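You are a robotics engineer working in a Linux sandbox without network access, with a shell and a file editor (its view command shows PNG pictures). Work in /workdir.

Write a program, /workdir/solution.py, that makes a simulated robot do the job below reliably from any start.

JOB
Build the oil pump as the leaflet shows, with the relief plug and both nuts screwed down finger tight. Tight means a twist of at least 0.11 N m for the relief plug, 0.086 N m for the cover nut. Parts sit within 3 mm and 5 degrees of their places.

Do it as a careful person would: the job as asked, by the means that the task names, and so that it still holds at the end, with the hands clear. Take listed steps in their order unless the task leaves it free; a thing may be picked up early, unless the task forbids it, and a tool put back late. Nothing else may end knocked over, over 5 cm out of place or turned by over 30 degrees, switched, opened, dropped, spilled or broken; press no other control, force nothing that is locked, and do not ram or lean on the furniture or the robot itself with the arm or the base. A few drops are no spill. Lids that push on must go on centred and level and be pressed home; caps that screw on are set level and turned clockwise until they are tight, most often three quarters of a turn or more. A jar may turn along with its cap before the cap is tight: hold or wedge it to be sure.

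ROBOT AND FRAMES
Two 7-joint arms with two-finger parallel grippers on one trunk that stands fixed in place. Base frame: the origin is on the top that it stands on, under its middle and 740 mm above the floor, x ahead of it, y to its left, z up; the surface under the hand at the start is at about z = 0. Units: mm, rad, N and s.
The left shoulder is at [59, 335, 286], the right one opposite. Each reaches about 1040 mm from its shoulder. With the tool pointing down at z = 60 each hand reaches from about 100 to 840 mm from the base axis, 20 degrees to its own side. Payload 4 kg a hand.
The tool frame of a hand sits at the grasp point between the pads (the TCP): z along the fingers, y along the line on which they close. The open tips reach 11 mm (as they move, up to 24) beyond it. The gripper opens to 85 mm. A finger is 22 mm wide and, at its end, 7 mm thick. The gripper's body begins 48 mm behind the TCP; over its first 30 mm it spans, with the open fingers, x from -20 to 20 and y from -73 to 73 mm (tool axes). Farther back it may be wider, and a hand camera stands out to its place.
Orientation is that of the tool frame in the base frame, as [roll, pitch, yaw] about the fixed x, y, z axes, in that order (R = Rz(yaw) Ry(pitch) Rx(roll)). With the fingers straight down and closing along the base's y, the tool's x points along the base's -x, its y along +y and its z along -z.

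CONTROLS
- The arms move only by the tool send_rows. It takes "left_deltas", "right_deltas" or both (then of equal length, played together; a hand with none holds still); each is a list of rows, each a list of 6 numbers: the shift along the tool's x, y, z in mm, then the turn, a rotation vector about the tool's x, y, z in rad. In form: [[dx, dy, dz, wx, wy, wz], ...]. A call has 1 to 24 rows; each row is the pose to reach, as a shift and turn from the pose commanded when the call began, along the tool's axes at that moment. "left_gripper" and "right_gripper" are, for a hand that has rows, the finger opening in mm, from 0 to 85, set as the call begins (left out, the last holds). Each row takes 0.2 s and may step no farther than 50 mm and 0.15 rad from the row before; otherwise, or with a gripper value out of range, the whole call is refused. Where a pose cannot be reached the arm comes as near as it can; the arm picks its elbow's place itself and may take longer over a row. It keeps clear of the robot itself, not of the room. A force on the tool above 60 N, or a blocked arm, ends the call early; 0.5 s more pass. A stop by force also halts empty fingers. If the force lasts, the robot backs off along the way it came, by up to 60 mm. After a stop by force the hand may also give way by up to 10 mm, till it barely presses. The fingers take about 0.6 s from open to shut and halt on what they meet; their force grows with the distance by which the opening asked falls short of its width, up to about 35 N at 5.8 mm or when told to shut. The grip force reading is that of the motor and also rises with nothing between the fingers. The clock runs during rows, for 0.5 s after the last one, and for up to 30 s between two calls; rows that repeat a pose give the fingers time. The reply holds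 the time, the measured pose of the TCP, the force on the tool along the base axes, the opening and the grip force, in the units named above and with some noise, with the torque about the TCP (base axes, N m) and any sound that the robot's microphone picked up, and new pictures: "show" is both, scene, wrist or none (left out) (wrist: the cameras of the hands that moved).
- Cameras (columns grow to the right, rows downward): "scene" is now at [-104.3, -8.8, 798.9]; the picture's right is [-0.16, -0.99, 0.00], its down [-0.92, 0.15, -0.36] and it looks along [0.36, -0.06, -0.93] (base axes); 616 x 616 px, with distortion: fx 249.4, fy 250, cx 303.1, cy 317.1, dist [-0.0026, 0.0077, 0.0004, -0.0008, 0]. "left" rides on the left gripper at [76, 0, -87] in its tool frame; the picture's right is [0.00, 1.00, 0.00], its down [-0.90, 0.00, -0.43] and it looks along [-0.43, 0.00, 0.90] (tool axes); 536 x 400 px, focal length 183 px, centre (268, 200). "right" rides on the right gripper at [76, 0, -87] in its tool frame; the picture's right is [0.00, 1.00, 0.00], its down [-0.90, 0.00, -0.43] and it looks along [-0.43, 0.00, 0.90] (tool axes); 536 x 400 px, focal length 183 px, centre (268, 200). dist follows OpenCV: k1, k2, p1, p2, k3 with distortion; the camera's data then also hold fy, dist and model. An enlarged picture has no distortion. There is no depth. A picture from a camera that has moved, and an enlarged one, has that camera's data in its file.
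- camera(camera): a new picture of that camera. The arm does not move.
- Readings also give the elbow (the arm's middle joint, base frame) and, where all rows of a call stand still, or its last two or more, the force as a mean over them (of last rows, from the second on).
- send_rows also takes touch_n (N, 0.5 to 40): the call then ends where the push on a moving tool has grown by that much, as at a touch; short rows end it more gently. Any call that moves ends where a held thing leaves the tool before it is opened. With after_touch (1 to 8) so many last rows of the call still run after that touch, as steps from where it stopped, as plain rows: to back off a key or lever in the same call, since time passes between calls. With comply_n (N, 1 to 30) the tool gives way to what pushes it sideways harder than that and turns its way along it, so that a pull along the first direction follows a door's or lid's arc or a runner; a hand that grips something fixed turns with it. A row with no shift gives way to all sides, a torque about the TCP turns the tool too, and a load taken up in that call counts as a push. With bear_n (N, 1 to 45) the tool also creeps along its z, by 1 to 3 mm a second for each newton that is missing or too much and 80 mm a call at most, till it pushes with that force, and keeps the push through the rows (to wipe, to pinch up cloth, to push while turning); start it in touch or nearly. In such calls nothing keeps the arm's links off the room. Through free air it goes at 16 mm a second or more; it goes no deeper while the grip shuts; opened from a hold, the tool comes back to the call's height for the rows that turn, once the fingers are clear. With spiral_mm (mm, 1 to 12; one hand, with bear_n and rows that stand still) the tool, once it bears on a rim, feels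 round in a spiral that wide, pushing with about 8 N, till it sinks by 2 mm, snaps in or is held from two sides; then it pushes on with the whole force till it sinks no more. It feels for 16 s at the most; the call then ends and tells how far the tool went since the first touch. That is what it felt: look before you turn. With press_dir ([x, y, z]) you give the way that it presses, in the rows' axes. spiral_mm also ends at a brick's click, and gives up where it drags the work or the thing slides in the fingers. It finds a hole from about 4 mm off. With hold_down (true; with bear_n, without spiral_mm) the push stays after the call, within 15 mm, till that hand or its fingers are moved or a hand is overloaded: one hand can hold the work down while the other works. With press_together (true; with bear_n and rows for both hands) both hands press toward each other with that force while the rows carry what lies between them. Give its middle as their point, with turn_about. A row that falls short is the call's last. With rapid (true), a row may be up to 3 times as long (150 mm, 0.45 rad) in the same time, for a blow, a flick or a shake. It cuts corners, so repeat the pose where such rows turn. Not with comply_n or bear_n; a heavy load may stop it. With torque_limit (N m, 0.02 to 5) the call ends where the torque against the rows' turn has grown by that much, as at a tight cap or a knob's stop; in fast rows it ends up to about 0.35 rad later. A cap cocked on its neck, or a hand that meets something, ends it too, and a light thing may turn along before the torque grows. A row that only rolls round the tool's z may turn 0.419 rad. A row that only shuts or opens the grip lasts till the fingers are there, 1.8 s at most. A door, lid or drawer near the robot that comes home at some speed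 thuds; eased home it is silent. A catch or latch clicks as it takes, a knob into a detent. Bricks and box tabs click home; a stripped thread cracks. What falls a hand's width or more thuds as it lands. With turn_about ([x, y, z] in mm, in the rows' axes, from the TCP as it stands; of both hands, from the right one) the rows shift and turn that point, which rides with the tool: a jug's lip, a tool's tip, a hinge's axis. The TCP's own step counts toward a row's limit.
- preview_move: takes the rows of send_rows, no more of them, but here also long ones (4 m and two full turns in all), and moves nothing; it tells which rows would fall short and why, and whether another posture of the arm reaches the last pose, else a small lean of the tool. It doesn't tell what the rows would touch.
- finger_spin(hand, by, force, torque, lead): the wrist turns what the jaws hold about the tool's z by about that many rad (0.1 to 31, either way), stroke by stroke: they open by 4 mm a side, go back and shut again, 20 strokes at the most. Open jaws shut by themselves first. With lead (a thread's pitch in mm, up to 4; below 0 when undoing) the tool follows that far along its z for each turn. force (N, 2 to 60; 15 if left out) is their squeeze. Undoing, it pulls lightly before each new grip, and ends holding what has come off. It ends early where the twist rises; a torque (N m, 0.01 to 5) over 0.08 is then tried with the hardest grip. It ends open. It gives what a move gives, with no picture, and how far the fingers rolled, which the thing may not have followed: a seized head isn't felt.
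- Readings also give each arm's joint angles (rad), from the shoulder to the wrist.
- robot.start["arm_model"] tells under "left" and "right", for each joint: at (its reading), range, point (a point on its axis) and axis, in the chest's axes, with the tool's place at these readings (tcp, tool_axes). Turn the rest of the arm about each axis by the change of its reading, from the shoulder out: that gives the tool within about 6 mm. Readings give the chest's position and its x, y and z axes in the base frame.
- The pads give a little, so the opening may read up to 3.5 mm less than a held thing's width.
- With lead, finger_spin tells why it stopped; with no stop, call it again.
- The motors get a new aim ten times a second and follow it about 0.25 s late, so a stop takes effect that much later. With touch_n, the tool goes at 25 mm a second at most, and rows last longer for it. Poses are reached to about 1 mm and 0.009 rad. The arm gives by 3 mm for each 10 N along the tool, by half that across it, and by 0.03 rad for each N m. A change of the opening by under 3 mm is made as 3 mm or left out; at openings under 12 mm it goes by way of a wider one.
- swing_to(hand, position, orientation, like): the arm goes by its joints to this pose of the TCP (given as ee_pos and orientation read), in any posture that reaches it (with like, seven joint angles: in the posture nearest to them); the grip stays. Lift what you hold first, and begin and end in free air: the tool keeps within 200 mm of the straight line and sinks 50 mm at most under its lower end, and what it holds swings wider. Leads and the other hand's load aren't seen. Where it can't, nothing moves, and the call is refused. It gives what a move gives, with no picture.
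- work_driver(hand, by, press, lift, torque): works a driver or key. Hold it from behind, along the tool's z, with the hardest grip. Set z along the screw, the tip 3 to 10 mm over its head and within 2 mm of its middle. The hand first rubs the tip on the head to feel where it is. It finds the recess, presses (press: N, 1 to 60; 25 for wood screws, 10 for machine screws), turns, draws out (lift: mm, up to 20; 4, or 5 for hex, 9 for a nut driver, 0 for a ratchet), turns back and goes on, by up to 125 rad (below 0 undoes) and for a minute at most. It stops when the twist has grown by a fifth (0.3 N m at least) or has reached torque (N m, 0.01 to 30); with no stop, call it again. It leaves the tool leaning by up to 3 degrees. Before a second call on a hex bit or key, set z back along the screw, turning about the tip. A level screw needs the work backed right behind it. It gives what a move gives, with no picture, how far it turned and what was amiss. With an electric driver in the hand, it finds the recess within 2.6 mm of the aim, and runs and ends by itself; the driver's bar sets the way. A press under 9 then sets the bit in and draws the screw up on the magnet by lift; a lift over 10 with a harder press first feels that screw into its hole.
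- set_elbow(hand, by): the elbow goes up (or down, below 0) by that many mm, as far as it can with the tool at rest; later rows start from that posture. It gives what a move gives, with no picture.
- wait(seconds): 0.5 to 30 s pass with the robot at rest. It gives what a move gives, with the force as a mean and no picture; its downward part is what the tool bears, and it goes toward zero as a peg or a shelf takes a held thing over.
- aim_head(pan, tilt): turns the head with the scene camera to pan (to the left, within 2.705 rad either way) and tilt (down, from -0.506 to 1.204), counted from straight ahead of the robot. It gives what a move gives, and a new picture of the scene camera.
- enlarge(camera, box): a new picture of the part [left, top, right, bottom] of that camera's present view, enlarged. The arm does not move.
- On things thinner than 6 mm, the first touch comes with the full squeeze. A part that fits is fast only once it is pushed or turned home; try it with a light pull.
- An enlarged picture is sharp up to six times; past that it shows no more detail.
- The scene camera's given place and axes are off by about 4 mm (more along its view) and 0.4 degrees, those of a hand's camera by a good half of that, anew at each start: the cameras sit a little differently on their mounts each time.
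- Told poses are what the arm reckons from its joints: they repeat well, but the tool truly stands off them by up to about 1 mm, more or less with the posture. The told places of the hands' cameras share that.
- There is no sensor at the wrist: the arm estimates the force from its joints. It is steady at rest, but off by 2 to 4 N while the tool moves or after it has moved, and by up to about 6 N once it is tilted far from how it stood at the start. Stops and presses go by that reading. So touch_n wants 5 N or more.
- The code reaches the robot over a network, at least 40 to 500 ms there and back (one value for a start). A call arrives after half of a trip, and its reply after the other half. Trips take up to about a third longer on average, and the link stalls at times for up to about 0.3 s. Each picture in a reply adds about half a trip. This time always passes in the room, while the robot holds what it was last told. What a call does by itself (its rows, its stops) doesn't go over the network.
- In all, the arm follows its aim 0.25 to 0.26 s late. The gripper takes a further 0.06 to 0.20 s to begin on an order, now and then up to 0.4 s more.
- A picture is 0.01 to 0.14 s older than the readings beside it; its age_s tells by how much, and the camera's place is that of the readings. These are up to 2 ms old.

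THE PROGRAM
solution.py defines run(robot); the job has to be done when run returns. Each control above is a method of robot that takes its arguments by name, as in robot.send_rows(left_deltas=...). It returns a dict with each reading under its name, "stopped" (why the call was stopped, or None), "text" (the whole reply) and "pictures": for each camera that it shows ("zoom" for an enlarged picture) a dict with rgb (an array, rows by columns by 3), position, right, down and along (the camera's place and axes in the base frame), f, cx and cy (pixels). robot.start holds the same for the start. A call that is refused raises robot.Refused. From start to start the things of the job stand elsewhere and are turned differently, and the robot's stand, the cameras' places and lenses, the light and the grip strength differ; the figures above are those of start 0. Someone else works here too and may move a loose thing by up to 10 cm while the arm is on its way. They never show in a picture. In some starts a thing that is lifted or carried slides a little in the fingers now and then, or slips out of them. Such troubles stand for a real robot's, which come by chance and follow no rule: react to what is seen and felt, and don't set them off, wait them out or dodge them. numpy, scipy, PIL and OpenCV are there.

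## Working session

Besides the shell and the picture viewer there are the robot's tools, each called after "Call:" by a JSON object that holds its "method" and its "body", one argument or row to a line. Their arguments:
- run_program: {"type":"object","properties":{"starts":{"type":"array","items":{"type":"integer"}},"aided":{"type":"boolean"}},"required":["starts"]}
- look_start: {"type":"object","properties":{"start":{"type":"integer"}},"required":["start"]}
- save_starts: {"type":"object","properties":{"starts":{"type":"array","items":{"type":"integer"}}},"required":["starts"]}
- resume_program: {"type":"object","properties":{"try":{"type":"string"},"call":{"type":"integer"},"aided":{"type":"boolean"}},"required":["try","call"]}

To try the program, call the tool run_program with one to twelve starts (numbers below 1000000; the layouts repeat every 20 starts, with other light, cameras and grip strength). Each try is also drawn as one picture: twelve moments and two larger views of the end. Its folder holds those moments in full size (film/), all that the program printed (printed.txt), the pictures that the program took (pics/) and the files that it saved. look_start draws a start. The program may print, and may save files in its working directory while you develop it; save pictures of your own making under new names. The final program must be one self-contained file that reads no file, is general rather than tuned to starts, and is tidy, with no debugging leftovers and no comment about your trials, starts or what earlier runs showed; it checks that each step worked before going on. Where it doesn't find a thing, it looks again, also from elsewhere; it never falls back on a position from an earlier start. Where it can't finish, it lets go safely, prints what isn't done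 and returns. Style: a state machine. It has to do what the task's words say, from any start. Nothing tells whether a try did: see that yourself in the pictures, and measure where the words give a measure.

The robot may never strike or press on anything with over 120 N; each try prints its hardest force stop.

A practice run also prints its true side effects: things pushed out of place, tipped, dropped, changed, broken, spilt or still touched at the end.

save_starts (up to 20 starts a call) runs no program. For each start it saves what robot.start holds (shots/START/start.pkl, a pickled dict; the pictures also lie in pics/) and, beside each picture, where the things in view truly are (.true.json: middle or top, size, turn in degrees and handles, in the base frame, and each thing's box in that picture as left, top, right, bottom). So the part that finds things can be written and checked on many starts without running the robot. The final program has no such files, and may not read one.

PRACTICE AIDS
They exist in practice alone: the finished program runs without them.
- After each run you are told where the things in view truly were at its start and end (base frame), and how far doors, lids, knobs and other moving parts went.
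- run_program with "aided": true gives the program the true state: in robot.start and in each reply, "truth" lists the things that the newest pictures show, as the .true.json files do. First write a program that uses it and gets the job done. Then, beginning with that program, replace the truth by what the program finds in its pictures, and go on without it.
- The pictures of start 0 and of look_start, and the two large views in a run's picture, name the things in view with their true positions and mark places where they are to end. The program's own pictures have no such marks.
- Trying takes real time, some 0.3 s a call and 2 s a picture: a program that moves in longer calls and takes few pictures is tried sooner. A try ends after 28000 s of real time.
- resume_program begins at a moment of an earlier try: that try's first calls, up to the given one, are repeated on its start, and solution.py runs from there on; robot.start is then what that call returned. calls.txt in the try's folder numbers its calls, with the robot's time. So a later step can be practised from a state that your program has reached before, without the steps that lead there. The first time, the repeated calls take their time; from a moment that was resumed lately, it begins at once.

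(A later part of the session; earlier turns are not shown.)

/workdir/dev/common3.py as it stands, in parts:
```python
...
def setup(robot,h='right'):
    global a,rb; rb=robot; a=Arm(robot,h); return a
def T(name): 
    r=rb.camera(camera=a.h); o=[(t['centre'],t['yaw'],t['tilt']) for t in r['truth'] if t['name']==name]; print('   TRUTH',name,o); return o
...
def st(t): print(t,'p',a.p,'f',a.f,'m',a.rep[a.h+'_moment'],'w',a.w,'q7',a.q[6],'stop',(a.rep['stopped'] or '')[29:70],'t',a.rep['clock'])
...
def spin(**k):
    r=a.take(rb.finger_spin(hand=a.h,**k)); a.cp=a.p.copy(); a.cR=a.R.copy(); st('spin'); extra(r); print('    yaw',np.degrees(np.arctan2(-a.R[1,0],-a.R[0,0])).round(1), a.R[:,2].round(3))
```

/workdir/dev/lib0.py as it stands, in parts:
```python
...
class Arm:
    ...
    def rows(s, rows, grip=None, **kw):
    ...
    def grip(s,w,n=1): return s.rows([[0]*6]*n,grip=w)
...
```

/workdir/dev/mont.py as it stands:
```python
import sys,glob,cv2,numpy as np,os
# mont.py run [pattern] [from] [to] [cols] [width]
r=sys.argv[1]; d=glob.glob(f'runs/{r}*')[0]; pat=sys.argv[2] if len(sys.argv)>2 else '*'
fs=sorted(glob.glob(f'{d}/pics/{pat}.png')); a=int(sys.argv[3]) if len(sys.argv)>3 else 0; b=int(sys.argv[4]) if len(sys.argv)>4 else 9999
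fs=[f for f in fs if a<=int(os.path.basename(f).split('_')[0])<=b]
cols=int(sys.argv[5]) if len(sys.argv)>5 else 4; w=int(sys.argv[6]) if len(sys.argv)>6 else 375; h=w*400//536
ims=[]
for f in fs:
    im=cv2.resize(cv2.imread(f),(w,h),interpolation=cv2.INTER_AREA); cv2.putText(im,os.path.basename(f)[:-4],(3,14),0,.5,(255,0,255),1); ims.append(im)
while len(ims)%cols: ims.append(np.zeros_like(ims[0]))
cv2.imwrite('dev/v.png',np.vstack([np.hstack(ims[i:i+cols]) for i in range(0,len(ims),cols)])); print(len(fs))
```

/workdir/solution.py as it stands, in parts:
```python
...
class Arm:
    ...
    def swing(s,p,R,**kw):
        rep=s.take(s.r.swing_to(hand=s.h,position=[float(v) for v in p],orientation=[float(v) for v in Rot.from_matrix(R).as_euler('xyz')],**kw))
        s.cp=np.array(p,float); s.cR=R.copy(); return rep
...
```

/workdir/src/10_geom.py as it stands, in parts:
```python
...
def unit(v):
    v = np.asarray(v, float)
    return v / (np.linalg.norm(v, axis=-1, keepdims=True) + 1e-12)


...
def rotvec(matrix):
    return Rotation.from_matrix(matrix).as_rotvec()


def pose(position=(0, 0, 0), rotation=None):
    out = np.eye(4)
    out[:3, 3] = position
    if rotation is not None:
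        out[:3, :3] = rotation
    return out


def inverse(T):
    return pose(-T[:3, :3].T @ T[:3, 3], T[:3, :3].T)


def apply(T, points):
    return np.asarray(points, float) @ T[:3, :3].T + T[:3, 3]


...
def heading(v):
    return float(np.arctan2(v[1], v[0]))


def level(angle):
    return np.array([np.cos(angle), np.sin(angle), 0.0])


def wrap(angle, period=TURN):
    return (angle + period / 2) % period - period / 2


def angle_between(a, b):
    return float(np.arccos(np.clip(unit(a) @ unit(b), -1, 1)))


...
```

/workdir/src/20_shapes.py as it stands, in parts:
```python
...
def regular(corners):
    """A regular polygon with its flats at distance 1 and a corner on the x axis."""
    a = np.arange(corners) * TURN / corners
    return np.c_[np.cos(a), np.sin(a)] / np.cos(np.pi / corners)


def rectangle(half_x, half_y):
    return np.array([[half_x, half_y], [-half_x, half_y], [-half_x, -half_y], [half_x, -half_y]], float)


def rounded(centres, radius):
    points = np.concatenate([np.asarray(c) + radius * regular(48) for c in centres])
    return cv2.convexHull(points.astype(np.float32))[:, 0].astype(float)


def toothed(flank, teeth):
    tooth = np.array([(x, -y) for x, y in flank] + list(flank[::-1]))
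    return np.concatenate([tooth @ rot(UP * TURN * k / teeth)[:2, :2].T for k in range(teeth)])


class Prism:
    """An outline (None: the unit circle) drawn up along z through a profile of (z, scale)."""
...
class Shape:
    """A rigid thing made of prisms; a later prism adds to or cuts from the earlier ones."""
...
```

View /workdir/dev/v.png

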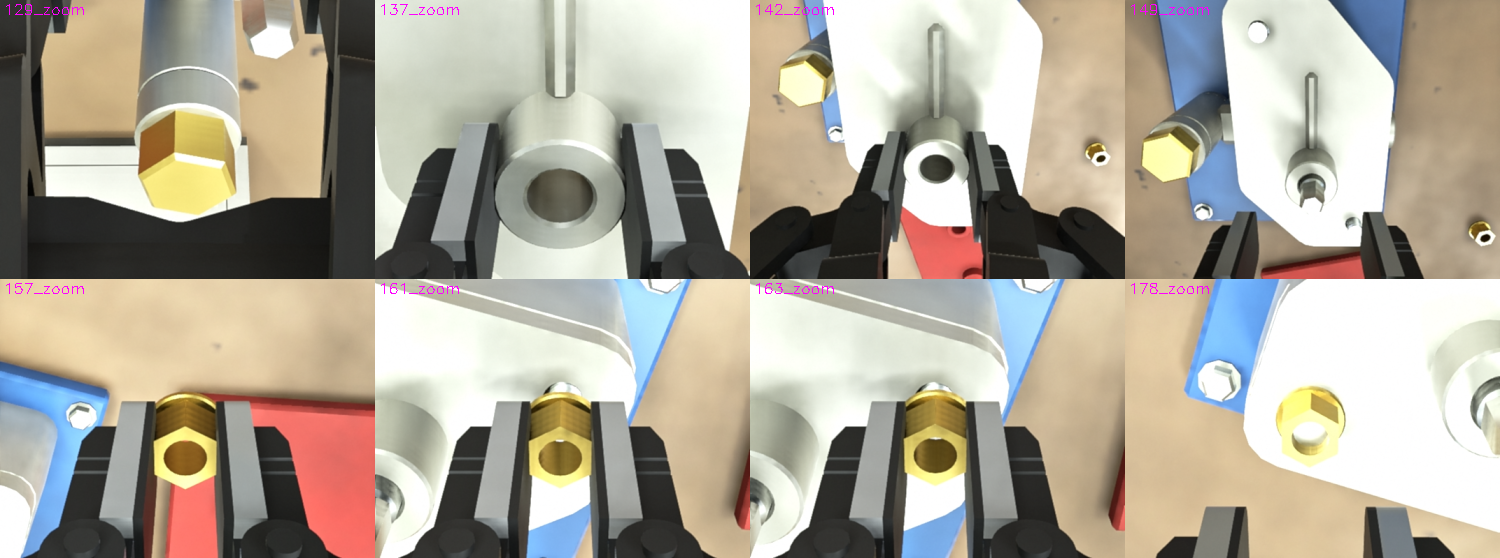

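```bash
cd /workdir
python3 - <<'E'
import pickle,numpy as np
for s in range(20):
    S=pickle.load(open(f'shots/{s}/start.pkl','rb')); c=S['pictures']['scene']
    print(s,c['position'].round(),S['head pan, tilt'],c['f'],c.get('model'),c.get('dist',np.zeros(2))[:2],c['rgb'].shape[:2],S['pictures']['left']['f'],S['pictures']['left']['rgb'].shape[:2],'dist' in S['pictures']['left'],np.round(S['left_ee_pos']),np.round(S['right_ee_pos']),np.round(S['left_joint angles'],1)[[0,2,4,6]],np.round(S['right_joint angles'],1)[[0,2,4,6]],S['chest position'][2])
E
cat > dev/e9.py <<'E'
def run(robot):
    a=setup(robot)
    a.grip(0,2); st('g')
    for i in range(14):
        r=a.rows([[0,0,0,0,0,0.04]]*3); print(i,'mz',r['right_moment'][2],'w',a.w,'q7',a.q[6],[k for k in r if 'sound' in k or 'hear' in k], [t['yaw'] for t in robot.camera(camera='right')['truth'] if t['name']=='cover nut'] if i%3==0 else '')
    for t in (0.25,0.4,0.8):
        spin(by=2.0,lead=1.25,torque=t); T('cover nut')
E
cat dev/lib0.py dev/common3.py dev/e9.py > solution.py; tail -5 runs/011_start0/calls.txt
```

```text
0 [-104.   -9.  799.] [-0.157, 1.199] 249.4 radial [-0.0026  0.0077] (616, 616) 183.0 (400, 536) False [407. 215. 331.] [ 488. -240.  291.] [-0.1 -0.5  0.1  2.7] [-0.5 -1.1  0.5  2.5] 285.7
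1 [-91.  -6. 810.] [-0.089, 1.021] 236.3 radial [-0.0026  0.0077] (616, 616) 183.0 (400, 536) False [540.  61. 323.] [ 460. -290.  364.] [ 0.3 -0.5  0.3  2.4] [-0.7 -1.3  0.5  2.6] 286.0
2 [-107.  -26.  801.] [-0.456, 1.169] 246.0 radial [-0.0026  0.0077] (616, 616) 183.0 (400, 536) False [543. -25. 288.] [ 396. -372.  289.] [ 0.6 -0.2  0.1  2.4] [1.9 1.3 0.7 2.4] 285.7
3 [-97. -16. 806.] [-0.251, 1.08] 300.7 radial [-0.0026  0.0077] (616, 616) 183.0 (400, 536) False [543.  31. 310.] [ 462. -393.  317.] [ 0.4 -0.3  0.2  2.5] [ 0.7  1.3 -0.4 -2.6] 285.7
4 [-96.   9. 806.] [0.133, 1.084] 311.5 radial [-0.0026  0.0077] (616, 616) 183.0 (400, 536) False [426. 172. 315.] [363. -99. 350.] [ 0.  -0.5  0.1  2.6] [ 0.4 -0.4  0.1  2.4] 285.8
5 [-88.  12. 815.] [0.162, 0.953] 296.3 radial [-0.0026  0.0077] (616, 616) 183.0 (400, 536) False [470. 339. 323.] [ 438. -138.  291.] [-0.8 -1.5  0.6  2.5] [-0.  -0.7  0.2  2.4] 285.7
6 [-100.    5.  802.] [0.086, 1.147] 293.4 radial [-0.0026  0.0077] (616, 616) 183.0 (400, 536) False [404. 415. 299.] [376.  18. 324.] [ 0.5  0.9 -0.1 -2.7] [ 0.8  0.  -0.   2.3] 285.7
7 [-85.   3. 817.] [0.04, 0.929] 235.5 radial [-0.0026  0.0077] (616, 616) 183.0 (400, 536) False [435. 326. 364.] [374. -40. 324.] [-0.9 -1.7  0.6  2.5] [ 0.6 -0.2  0.1  2.3] 285.8
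8 [-100.    5.  802.] [0.087, 1.148] 263.2 radial [-0.0026  0.0077] (616, 616) 183.0 (400, 536) False [407. 216. 286.] [ 429. -165.  337.] [-0.3 -0.7  0.2  2.7] [-0.1 -0.7  0.2  2.5] 285.6
9 [-104.   40.  810.] [0.616, 1.026] 232.2 radial [-0.0026  0.0077] (616, 616) 183.0 (400, 536) False [424. 462. 364.] [376.   8. 298.] [ 0.2  0.8 -0.1 -2.6] [ 0.8 -0.   0.   2.3] 285.7
10 [-98.   6. 804.] [0.089, 1.121] 270.6 radial [-0.0026  0.0077] (616, 616) 183.0 (400, 536) False [437. 143. 303.] [ 414. -199.  364.] [-0.1 -0.8  0.3  2.4] [-0.5 -1.3  0.4  2.4] 285.8
11 [-111.   37.  803.] [0.649, 1.127] 238.9 radial [-0.0026  0.0077] (616, 616) 183.0 (400, 536) False [362. 512. 333.] [377.   2. 355.] [-0.   0.6 -0.1 -2.5] [ 0.8  0.  -0.   2.3] 285.8
12 [-103.   22.  801.] [0.363, 1.147] 291.5 radial [-0.0026  0.0077] (616, 616) 183.0 (400, 536) False [426. 445. 303.] [376.   6. 297.] [ 0.1  0.6 -0.1 -2.7] [ 0.8 -0.   0.   2.3] 285.8
13 [-96.  -4. 806.] [-0.054, 1.091] 273.0 radial [-0.0026  0.0077] (616, 616) 183.0 (400, 536) False [454. -70. 380.] [ 480. -497.  346.] [ 0.8  0.  -0.   2.4] [ 0.2  0.9 -0.3 -2.5] 285.9
14 [-103.   36.  808.] [0.56, 1.054] 303.8 radial [-0.0026  0.0077] (616, 616) 183.0 (400, 536) False [459. 545. 272.] [376.  27. 250.] [-0.1  0.6 -0.2 -2.4] [ 0.8 -0.   0.   2.3] 285.7
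15 [-91.  11. 811.] [0.154, 1.012] 272.1 radial [-0.0026  0.0077] (616, 616) 183.0 (400, 536) False [472. 270. 313.] [ 437. -141.  332.] [-0.5 -0.9  0.3  2.7] [-0.  -0.7  0.2  2.5] 285.9
16 [-95.   6. 806.] [0.098, 1.077] 274.5 radial [-0.0026  0.0077] (616, 616) 183.0 (400, 536) False [376. 393. 315.] [376. -12. 282.] [-2.3 -1.2 -0.6 -2. ] [ 0.8 -0.   0.   2.3] 285.8
17 [-92.  19. 812.] [0.269, 0.99] 289.8 radial [-0.0026  0.0077] (616, 616) 183.0 (400, 536) False [492. 394. 345.] [373. -47. 362.] [ 0.3  0.6 -0.2 -2.8] [ 0.7  0.  -0.   2.4] 285.9
18 [-92.  26. 815.] [0.368, 0.955] 295.7 radial [-0.0026  0.0077] (616, 616) 183.0 (400, 536) False [451. 463. 359.] [376.  22. 367.] [ 0.4  1.1 -0.3 -2.5] [ 0.9  0.1 -0.   2.3] 285.9
19 [-94.  -1. 807.] [-0.021, 1.065] 278.0 radial [-0.0026  0.0077] (616, 616) 183.0 (400, 536) False [362. 103. 348.] [ 413. -201.  374.] [ 0.3 -0.4  0.1  2.4] [-0.5 -1.3  0.4  2.4] 285.8
136 453.2 s camera
137 516.4 s finger_spin
138 516.8 s camera
139 518.3 s send_rows
140 518.8 s enlarge
```

Call:
{"method": "resume_program", "body": {
  "try": "011_start0",
  "call": 138,
  "aided": true
}}

```text
start 0: the program ran to its end; ended at 589 s after 26 calls; force stops 0; side effects: none; picture: runs/012_start0/film.png
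truly, at the start (base frame, mm): drive gear middle [188.0, 187.0, 43.0], turned -170.0 degrees; idler gear middle [290.0, 37.0, 13.0], turned 164.0 degrees; relief plunger middle [183.0, -181.0, 10.0], turned -166.0 degrees; relief spring middle [440.0, -20.0, 16.0], turned 156.0 degrees; pump cover middle [540.0, 78.0, 14.0], turned 136.0 degrees; relief plug middle [375.0, -215.0, 11.0], turned -99.0 degrees; cover nut middle [165.0, 30.0, 6.0], turned -73.0 degrees; cover nut middle [376.0, -382.0, 6.0], turned -76.0 degrees; leaflet middle [581.0, -255.0, 133.0], turned -89.0 degrees; relief valve holder middle [295.0, -285.0, 11.0], turned -90.0 degrees; pump gear holder middle [272.0, 141.0, 13.0], turned -77.0 degrees; oil filter middle [680.0, 330.0, 55.0], turned -90.0 degrees; engine oil bottle middle [670.0, 450.0, 112.0], turned -82.0 degrees; brake cleaner can middle [680.0, -600.0, 108.0], turned -70.0 degrees
truly, at the end (base frame, mm): drive gear middle [300.0, -53.0, 61.0], turned -166.0 degrees; pump cover middle [301.0, -70.0, 71.0], turned -90.0 degrees; cover nut middle [276.0, -18.0, 71.0], turned -134.0 degrees; pump gear holder middle [272.0, 141.0, 13.0], turned -77.0 degrees; relief valve holder middle [295.0, -285.0, 11.0], turned -90.0 degrees; leaflet middle [581.0, -255.0, 133.0], turned -89.0 degrees; engine oil bottle middle [670.0, 450.0, 112.0], turned -82.0 degrees; oil filter middle [680.0, 330.0, 55.0], turned -90.0 degrees
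g p [275.7 -18.5  96.4] f [ 0.1  0.2 -0.5] m [0.08, 0.13, -0.15] w 13.1 q7 -0.62 stop  t 518.5
0 mz 0.29 w 13.1 q7 -0.642 [] [-132.0]
1 mz 0.36 w 13.1 q7 -0.674 [] 
2 mz 0.29 w 13.1 q7 -0.703 [] 
3 mz 0.37 w 13.4 q7 -0.737 [] [-134.0]
4 mz 0.32 w 14.1 q7 -0.771 [] 
5 mz 0.4 w 14.1 q7 -0.805 [] 
6 mz 0.38 w 14.4 q7 -0.834 [] [-134.0]
7 mz 0.18 w 14.4 q7 -0.86 [] 
8 mz 0.23 w 14.4 q7 -0.899 [] 
9 mz 0.19 w 14.7 q7 -0.93 [] [-134.0]
10 mz 0.24 w 14.7 q7 -0.965 [] 
11 mz 0.2 w 14.7 q7 -0.993 [] 
12 mz 0.12 w 14.7 q7 -1.026 [] [-134.0]
13 mz 0.13 w 14.7 q7 -1.058 [] 
spin p [275.6 -18.3  96.3] f [ 0.3  0.2 -0.7] m [0.04, 0.08, 0.04] w 23.0 q7 -1.529 stop o the torque asked for t 556.8
     ['fingers rolled: 1.03', 'strokes: 2', 'stopped: the twist at the wrist rose to the torque asked for']
    yaw 132.6 [ 0.005  0.012 -1.   ]
   TRUTH cover nut [([276.0, -18.0, 71.0], -135.0, 0)]
spin p [275.8 -18.5  96.6] f [-0.5 -0.7 -1.9] m [0.26, -0.07, 0.07] w 21.1 q7 -3.065 stop  t 566.9
     ['fingers rolled: 2.007', 'strokes: 2']
    yaw 18.0 [ 0.007  0.013 -1.   ]
   TRUTH cover nut [([276.0, -18.0, 71.0], -135.0, 0)]
spin p [275.7 -18.5  96.9] f [-0.5 -0.7  0.4] m [0.24, 0.02, 0.01] w 20.5 q7 -3.004 stop  t 588.6
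     ['fingers rolled: 2.007', 'strokes: 2']
    yaw 22.9 [ 0.005  0.014 -1.   ]
   TRUTH cover nut [([276.0, -18.0, 71.0], -134.0, 0)]
```

```bash
cd /workdir
cat > src/25_things.py <<'E'
def cylinder(radius, z0, z1, at=(0, 0), **options):
    return Prism(None, [(z0, radius), (z1, radius)], at, **options)


def slab(half_x, half_y, height, at=(0, 0)):
    return Prism(rectangle(half_x, half_y), [(0, 1), (height - 1, 1), (height, 0.988)], at)


HEXAGON = regular(6)
TEETH = toothed([(12.75, 2.25), (14.2, 2.5), (15.7, 2.6), (17.2, 2.23), (18.6, 1.59), (19.95, 0.6)], 10)
PITCH = TURN / 10
FLANGE = rounded([(s * x, s * y) for s in (1, -1) for x, y in ((55.6, 27.6), (55.6, 1.4), (25, -27.6))], 12.5)

# The pump's frame lies on the bench: x from the drive gear to the idler, y toward the relief tower.
DRIVE_AT, IDLER_AT, TOWER_AT, STUDS_AT = (-17, 0), (17, 0), (0, 66), ((52, 24), (-52, -24))
PLATE_TOP, BODY_TOP, TOWER_TOP, STUD_TOP = 12.0, 57.0, 79.0, 73.0
PLATE = slab(85.1, 72, PLATE_TOP, (0, 19))
PUMP = Shape([PLATE,
              Prism(FLANGE, [(PLATE_TOP, 1), (BODY_TOP, 1)]),
              cylinder(20.3, 32, BODY_TOP, DRIVE_AT, hole=True),
              cylinder(20.3, 32, BODY_TOP, IDLER_AT, hole=True),
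              cylinder(6.15, 18, 32, DRIVE_AT, hole=True),
              Prism(None, [(31, 5.95), (54.7, 5.95), (55.5, 5.15)], IDLER_AT),
              *[cylinder(4, 40, STUD_TOP, at) for at in STUDS_AT],
              cylinder(14, PLATE_TOP, TOWER_TOP, TOWER_AT),
              cylinder(8.3, 68, TOWER_TOP, TOWER_AT, hole=True),
              cylinder(7.3, 18, 68, TOWER_AT, hole=True, drawn=False),
              Prism(rectangle(11, 8), [(PLATE_TOP, 1), (44, 1)], (0, 46), drawn=False),
              Prism(rectangle(12, 5), [(20, 1), (46, 1)], (0, -44), drawn=False),
              *[cylinder(7, PLATE_TOP, 19, (x, y), drawn=False) for x in (-76, 76) for y in (-44, 82)]], gap=2.0)


E
cat > src/30_view.py <<'E'
# ----------------------------------------------------------------------------- pictures

def camera_pose(picture):
    u, _, v = np.linalg.svd(np.c_[picture["right"], picture["down"], picture["along"]])
    return pose(picture["position"], u @ v)


class View:
    """A picture without distortion, with the place of its camera."""

    def __init__(self, picture, correction=np.eye(4)):
        self.rgb = np.ascontiguousarray(picture["rgb"])
        self.smooth = cv2.GaussianBlur(self.rgb.astype(np.float32), (0, 0), 0.9)
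        self.f, self.centre = picture["f"], np.array([picture["cx"], picture["cy"]]) - 0.5
        self.size = np.array(self.rgb.shape[1::-1])
        self.told = camera_pose(picture)
        self.pose = self.told @ correction

    @property
    def eye(self):
        return self.pose[:3, 3]

    def project(self, points):
        local = (np.asarray(points, float) - self.eye) @ self.pose[:3, :3]
        return local[..., :2] / np.maximum(local[..., 2:], 1.0) * self.f + self.centre

    def pixel_size(self, point):
        return float((point - self.eye) @ self.pose[:3, 2]) / self.f

    def ray(self, pixels):
        local = (np.asarray(pixels, float) - self.centre) / self.f
        return unit(local @ self.pose[:3, :2].T + self.pose[:3, 2])

    def on_level(self, pixels, z):
        ray = self.ray(pixels)
        return self.eye + ray * (z - self.eye[2]) / ray[..., 2:]

    def within(self, pixels, margin=2):
        return np.all((pixels > margin) & (pixels < self.size - 1 - margin), axis=-1)


def box_around(picture, camera, point, radius):
    """The box in a camera's whole picture that shows a ball, enlarged six times at the most."""
    local = apply(inverse(camera), point)
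    size = np.array(picture["rgb"].shape[1::-1])
    centre = local[:2] / local[2] * picture["f"] + [picture["cx"], picture["cy"]]
    share = np.clip(2 * radius * picture["f"] * np.linalg.norm(local) / local[2] ** 2 / size[1], 1 / 6, 0.98)
    half = size * share / 2
    centre = np.clip(centre, half, size - half)
    return [int(v) for v in np.rint(np.r_[centre - half, centre + half])]


E
cat > src/50_hand.py <<'E'
# ----------------------------------------------------------------------------- arms

UPPER_ARM, FOREARM, WRIST_BACK = 420.8, 314.4, 310.0
SPAN = (256.0, 705.0)  # the distances from shoulder to wrist that the elbow allows


def tip_reach(width):
    """How far the finger tips reach beyond the TCP at an opening."""
    return np.sqrt(57.5 ** 2 - (width / 2 - 5.7) ** 2) - 33.0


def downward(yaw):
    """The tool's axes with the fingers down and the camera on the side that yaw points to."""
    return np.c_[level(yaw), -level(yaw + np.pi / 2), -UP]


def between(A, B, count, extra_roll=0.0):
    """Poses from A to B, without A: a straight line, the shortest lean and a roll about the tool's z."""
    lean = swing(A[:3, 2], B[:3, 2])
    roll = rotvec((rot(lean) @ A[:3, :3]).T @ B[:3, :3])[2] + extra_roll
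    return [pose(A[:3, 3] + s * (B[:3, 3] - A[:3, 3]), rot(s * lean) @ A[:3, :3] @ rot(UP * s * roll))
            for s in np.arange(1, count + 1) / count]


def rows_needed(A, B, stride, extra_roll=0.0):
    last = between(A, B, 50, extra_roll)[0]
    turn = 50 * np.linalg.norm(rotvec(A[:3, :3].T @ last[:3, :3]))
    return int(max(np.linalg.norm(B[:3, 3] - A[:3, 3]) / stride, turn / 0.135)) + 1


class Hand:
    """One arm with its gripper and camera. It keeps track of the pose that it was last told."""

    def __init__(self, robot, side):
        self.robot, self.side = robot, side
        self.outward = 1 if side == "left" else -1
        self.read(robot.start)
        self.aim = self.at
        self.opening = self.width
        self.lens = robot.start["pictures"][side]
        self.mount = inverse(self.at) @ camera_pose(self.lens)
        self.correction = np.eye(4)
        model = robot.start["arm_model"][side]
        chest = np.array(robot.start["chest position"])
        self.shoulder = chest + model["point"][1]
        hinge, axis = np.array(model["axis"][5]), np.array(model["axis"][6])
        tool = self.at[:3, :3]
        self.roll_sign = np.sign(axis @ tool[:, 2])
        self.roll_zero = self.joints[6] + self.roll_sign * heading(hinge @ tool)

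    def read(self, reply):
        self.reply = reply
        self.at = pose(reply[f"{self.side}_ee_pos"],
                       Rotation.from_euler("xyz", reply[f"{self.side}_orientation"]).as_matrix())
        self.width = reply[f"{self.side}_width"]
        self.force = np.array(reply[f"{self.side}_ft_force"])
        self.joints = np.array(reply[f"{self.side}_joint angles"])
        self.elbow = np.array(reply[f"{self.side}_elbow"])

    def posture(self, T):
        """Distance from shoulder to wrist, the wrist's bend and roll, and the elbow, with the elbow up."""
        wrist = T[:3, 3] - WRIST_BACK * T[:3, 2]
        span = np.linalg.norm(wrist - self.shoulder)
        line = (wrist - self.shoulder) / span
        along = (span ** 2 + UPPER_ARM ** 2 - FOREARM ** 2) / (2 * span)
        out = np.sqrt(max(UPPER_ARM ** 2 - along ** 2, 0.0))
        elbow = self.shoulder + along * line + out * unit(UP - line * line[2])
        hinge = np.cross(wrist - elbow, T[:3, 2])
        roll = wrap(self.roll_zero - self.roll_sign * heading(hinge @ T[:3, :3]))
        return span, angle_between(wrist - elbow, T[:3, 2]), roll, elbow

    def path(self, A, B, stride=45.0):
        """The poses of the rows from A to B, rolling the way round that the wrist allows."""
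        rolls = np.unwrap([self.posture(T)[2] for T in [A] + between(A, B, 8)])
        if A is self.aim:
            rolls += TURN * np.round((self.joints[6] - rolls[0]) / TURN)
        extra = -self.roll_sign * TURN * np.round(rolls[-1] / TURN) if abs(rolls[-1]) > np.pi + 0.1 else 0.0
        return between(A, B, rows_needed(A, B, stride, extra), extra)

    def rows(self, poses):
        steps = [inverse(self.aim) @ T for T in poses]
        return [[float(v) for v in np.r_[S[:3, 3], rotvec(S[:3, :3])]] for S in steps]

    def send(self, poses, opening=None, **options):
        """One call. Returns why it ended early, or None."""
        options[f"{self.side}_deltas"] = self.rows(poses)
        if opening is not None:
            options[f"{self.side}_gripper"] = self.opening = float(np.clip(opening, 0, 85))
        self.read(self.robot.send_rows(**options))
        ended = self.reply["stopped"] or next((key for key in self.reply if "out of reach" in key), None)
        self.aim = self.at if ended or "bear_n" in options else poses[-1]
        return ended

    def follow(self, poses, opening=None, rest=0, **options):
        poses = list(poses) + [poses[-1]] * rest
        size = int(np.ceil(len(poses) / np.ceil(len(poses) / 22)))
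        for first in range(0, len(poses), size):
            ended = self.send(poses[first:first + size], opening, **options)
            if ended:
                return ended
        return None

    def move(self, T, stride=45.0, **options):
        return self.follow(self.path(self.aim, T, stride), **options)

    def set_fingers(self, opening):
        return self.send([self.aim], opening)

    def reaches(self, poses):
        """Whether the arm can go through these poses from where it is."""
        text = self.robot.preview_move(**{f"{self.side}_deltas": self.rows(poses)})["text"]
        return "fall short" not in text

    def swing_to(self, T, like):
        angles = Rotation.from_matrix(T[:3, :3]).as_euler("xyz")
        self.read(self.robot.swing_to(hand=self.side, position=T[:3, 3].tolist(), orientation=angles.tolist(),
                                      like=like))
        self.aim = self.at

    def look(self, point, radius):
        box = box_around(self.lens, self.at @ self.mount, point, radius)
        return View(self.robot.enlarge(camera=self.side, box=box)["pictures"]["zoom"], self.correction)

    def tool_in(self, view):
        return view.told @ inverse(self.mount)


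E
cat > dev/c1.py <<'E'
import pickle
def run(robot):
    H={s:Hand(robot,s) for s in('left','right')}; out={'start':{k:v for k,v in robot.start.items() if k!='pictures'},'mount':{s:H[s].mount for s in H}}
    for h in H.values():
        print(h.side,h.joints,np.round(h.posture(h.at)[:3],2),h.mount[:3,3].round(1))
        h.move(pose([*h.at[:2,3],400],h.aim[:3,:3]))
    def park(h):
        T=pose([300,h.outward*420,430],downward(-h.outward*np.pi/2))
        r=h.posture(T)[2]; h.swing_to(T,[-0.35,-0.1,0,1.4,0,1.8,float(r)]); print(h.side,'park',h.joints,h.elbow,np.round(h.posture(h.at)[:3],2))
    for h in sorted(H.values(),key=lambda h:-abs(h.at[1,3])): park(h)
    r=robot.aim_head(pan=0.0,tilt=1.1); lens=r['pictures']['scene']; cam=camera_pose(lens); out['scene']=lens; out['q']={s:(H[s].at,H[s].elbow) for s in H}
    tr={}
    for t in robot.start['truth']+r['truth']: tr[(t['name'],tuple(t['centre']))]=t
    out['truth']=list(tr.values())
    def z(p,rad): return robot.enlarge(camera='scene',box=box_around(lens,cam,np.array(p,float),rad))['pictures']['zoom']
    out['wide']=z([330,0,0],800)
    parts=[t for t in tr.values() if t['name'].split()[-1] in('gear','plunger','spring','plug','nut','cover')]
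    c=np.mean([t['centre'] for t in parts],0)
    out['tiles']=[z([x,c[1]+y,0],265) for x in(200,530) for y in(-230,230)]
    pickle.dump(out,open('survey.pkl','wb'))
E
cat > dev/build.sh <<'E'
#!/bin/bash
# build.sh [extra files]: all of src plus extras
cd /workdir; cat src/*.py "$@" > solution.py
E
chmod +x dev/build.sh; dev/build.sh dev/c1.py
```

```text
(no output)
```

Call:
{"method": "run_program", "body": {
  "starts": [16,2],
  "aided": true
}}

```text
start 16: the program ran to its end; ended at 23 s after 10 calls; force stops 0; side effects: none; picture: runs/013_start16/film.png
truly, at the start (base frame, mm): drive gear middle [227.0, 210.0, 43.0], turned -17.0 degrees; idler gear middle [447.0, 163.0, 13.0], turned 107.0 degrees; relief plunger middle [351.0, -4.0, 10.0], turned 133.0 degrees; relief spring middle [382.0, -228.0, 16.0], turned -163.0 degrees; pump cover middle [517.0, 304.0, 14.0], turned -153.0 degrees; relief plug middle [226.0, -160.0, 11.0], turned -77.0 degrees; cover nut middle [140.0, -93.0, 16.0], turned -94.0 degrees; cover nut middle [222.0, 156.0, 6.0], turned 8.0 degrees; leaflet middle [595.0, -70.0, 133.0], turned -92.0 degrees; pump gear holder middle [295.0, 345.0, 13.0], turned -90.0 degrees; relief valve holder middle [184.0, -67.0, 11.0], turned -67.0 degrees; oil filter middle [680.0, 530.0, 55.0], turned -90.0 degrees; engine oil bottle middle [670.0, 650.0, 112.0], turned -82.0 degrees
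truly, at the end (base frame, mm): drive gear middle [227.0, 210.0, 43.0], turned -17.0 degrees; idler gear middle [447.0, 163.0, 13.0], turned 107.0 degrees; relief plunger middle [351.0, -4.0, 10.0], turned 133.0 degrees; relief spring middle [382.0, -228.0, 16.0], turned -163.0 degrees; pump cover middle [517.0, 304.0, 14.0], turned -153.0 degrees; relief plug middle [226.0, -160.0, 11.0], turned -77.0 degrees; cover nut middle [140.0, -93.0, 16.0], turned -94.0 degrees; cover nut middle [222.0, 156.0, 6.0], turned 8.0 degrees; pump gear holder middle [295.0, 345.0, 13.0], turned -90.0 degrees
left [-2.271 -0.689 -1.213  1.766 -0.641  1.639 -2.04 ] [471.08   1.31  -2.93] [ 75.6  -0.6 -86.9]
right [ 0.764  0.358 -0.031  1.499  0.01   1.285  2.344] [543.03   1.29   2.34] [ 74.8  -0.9 -86.2]
left park [-0.485 -0.131 -0.096  1.583 -0.017  1.689  1.957] [  9.2 309.2 703.1] [524.36   1.69   1.94]
right park [-0.391 -0.129 -0.019  1.585 -0.003  1.691  1.944] [   7.  -314.   702.9] [519.74   1.69   1.92]

start 2: the program ran to its end; ended at 36 s after 12 calls; force stops 0; side effects: none; picture: runs/013_start2/film.png
truly, at the start (base frame, mm): drive gear middle [266.0, -237.0, 55.0], turned 78.0 degrees; idler gear middle [184.0, -84.0, 23.0], turned 99.0 degrees; relief plunger middle [445.0, -118.0, 10.0], turned 62.0 degrees; pump cover middle [393.0, 22.0, 14.0], turned -136.0 degrees; relief plug middle [312.0, -374.0, 21.0], turned 102.0 degrees; cover nut middle [397.0, -286.0, 6.0], turned 116.0 degrees; cover nut middle [432.0, -384.0, 6.0], turned 102.0 degrees; leaflet middle [613.0, -266.0, 133.0], turned -87.0 degrees; relief valve holder middle [246.0, -416.0, 11.0], turned -107.0 degrees; oil filter middle [680.0, 230.0, 55.0],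 turned -90.0 degrees; engine oil bottle middle [670.0, 350.0, 112.0], turned -82.0 degrees; pump gear holder middle [203.0, 1.0, 13.0], turned -118.0 degrees
truly, at the end (base frame, mm): drive gear middle [266.0, -237.0, 55.0], turned 78.0 degrees; idler gear middle [184.0, -84.0, 23.0], turned 99.0 degrees; relief plunger middle [445.0, -118.0, 10.0], turned 62.0 degrees; relief spring middle [149.0, -450.0, 6.0], turned 73.0 degrees; pump cover middle [393.0, 22.0, 14.0], turned -136.0 degrees; relief plug middle [312.0, -374.0, 21.0], turned 102.0 degrees; cover nut middle [397.0, -286.0, 6.0], turned 116.0 degrees; cover nut middle [432.0, -384.0, 6.0], turned 102.0 degrees; relief valve holder middle [246.0, -416.0, 11.0], turned -107.0 degrees
left [ 0.555  0.756 -0.206  0.815  0.141  1.581  2.436] [675.65   1.58   2.5 ] [ 75.9  -0.8 -87.2]
right [ 1.913 -0.702  1.326  1.84   0.679  1.518  2.442] [458.05   1.23  -3.01] [ 76.6  -1.2 -85.9]
right park [-0.407 -0.134 -0.035  1.588 -0.003  1.684  1.946] [   6.1 -312.9  703. ] [518.91   1.69   1.95]
left park [-0.436 -0.134 -0.063  1.585 -0.005  1.688  1.944] [  7.  311.1 703. ] [519.55   1.69   1.91]
```

```bash
cd /workdir; python3 - <<'E'
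import pickle,glob,cv2,numpy as np
rows=[]
for f in sorted(glob.glob('runs/*/survey.pkl')):
    S=pickle.load(open(f,'rb')); rows.append(np.hstack([cv2.resize(p['rgb'][...,::-1],(400,400),interpolation=cv2.INTER_AREA) for p in [S['scene'],S['wide']]+S['tiles'][:2]])); print([p['f'] for p in S['tiles']])
cv2.imwrite('dev/v.png',np.vstack(rows))
E
```

```text
[959.3, 940.9, 1118.4, 1105.8]
[876.4, 983.4, 1046.8, 1138.7]
```

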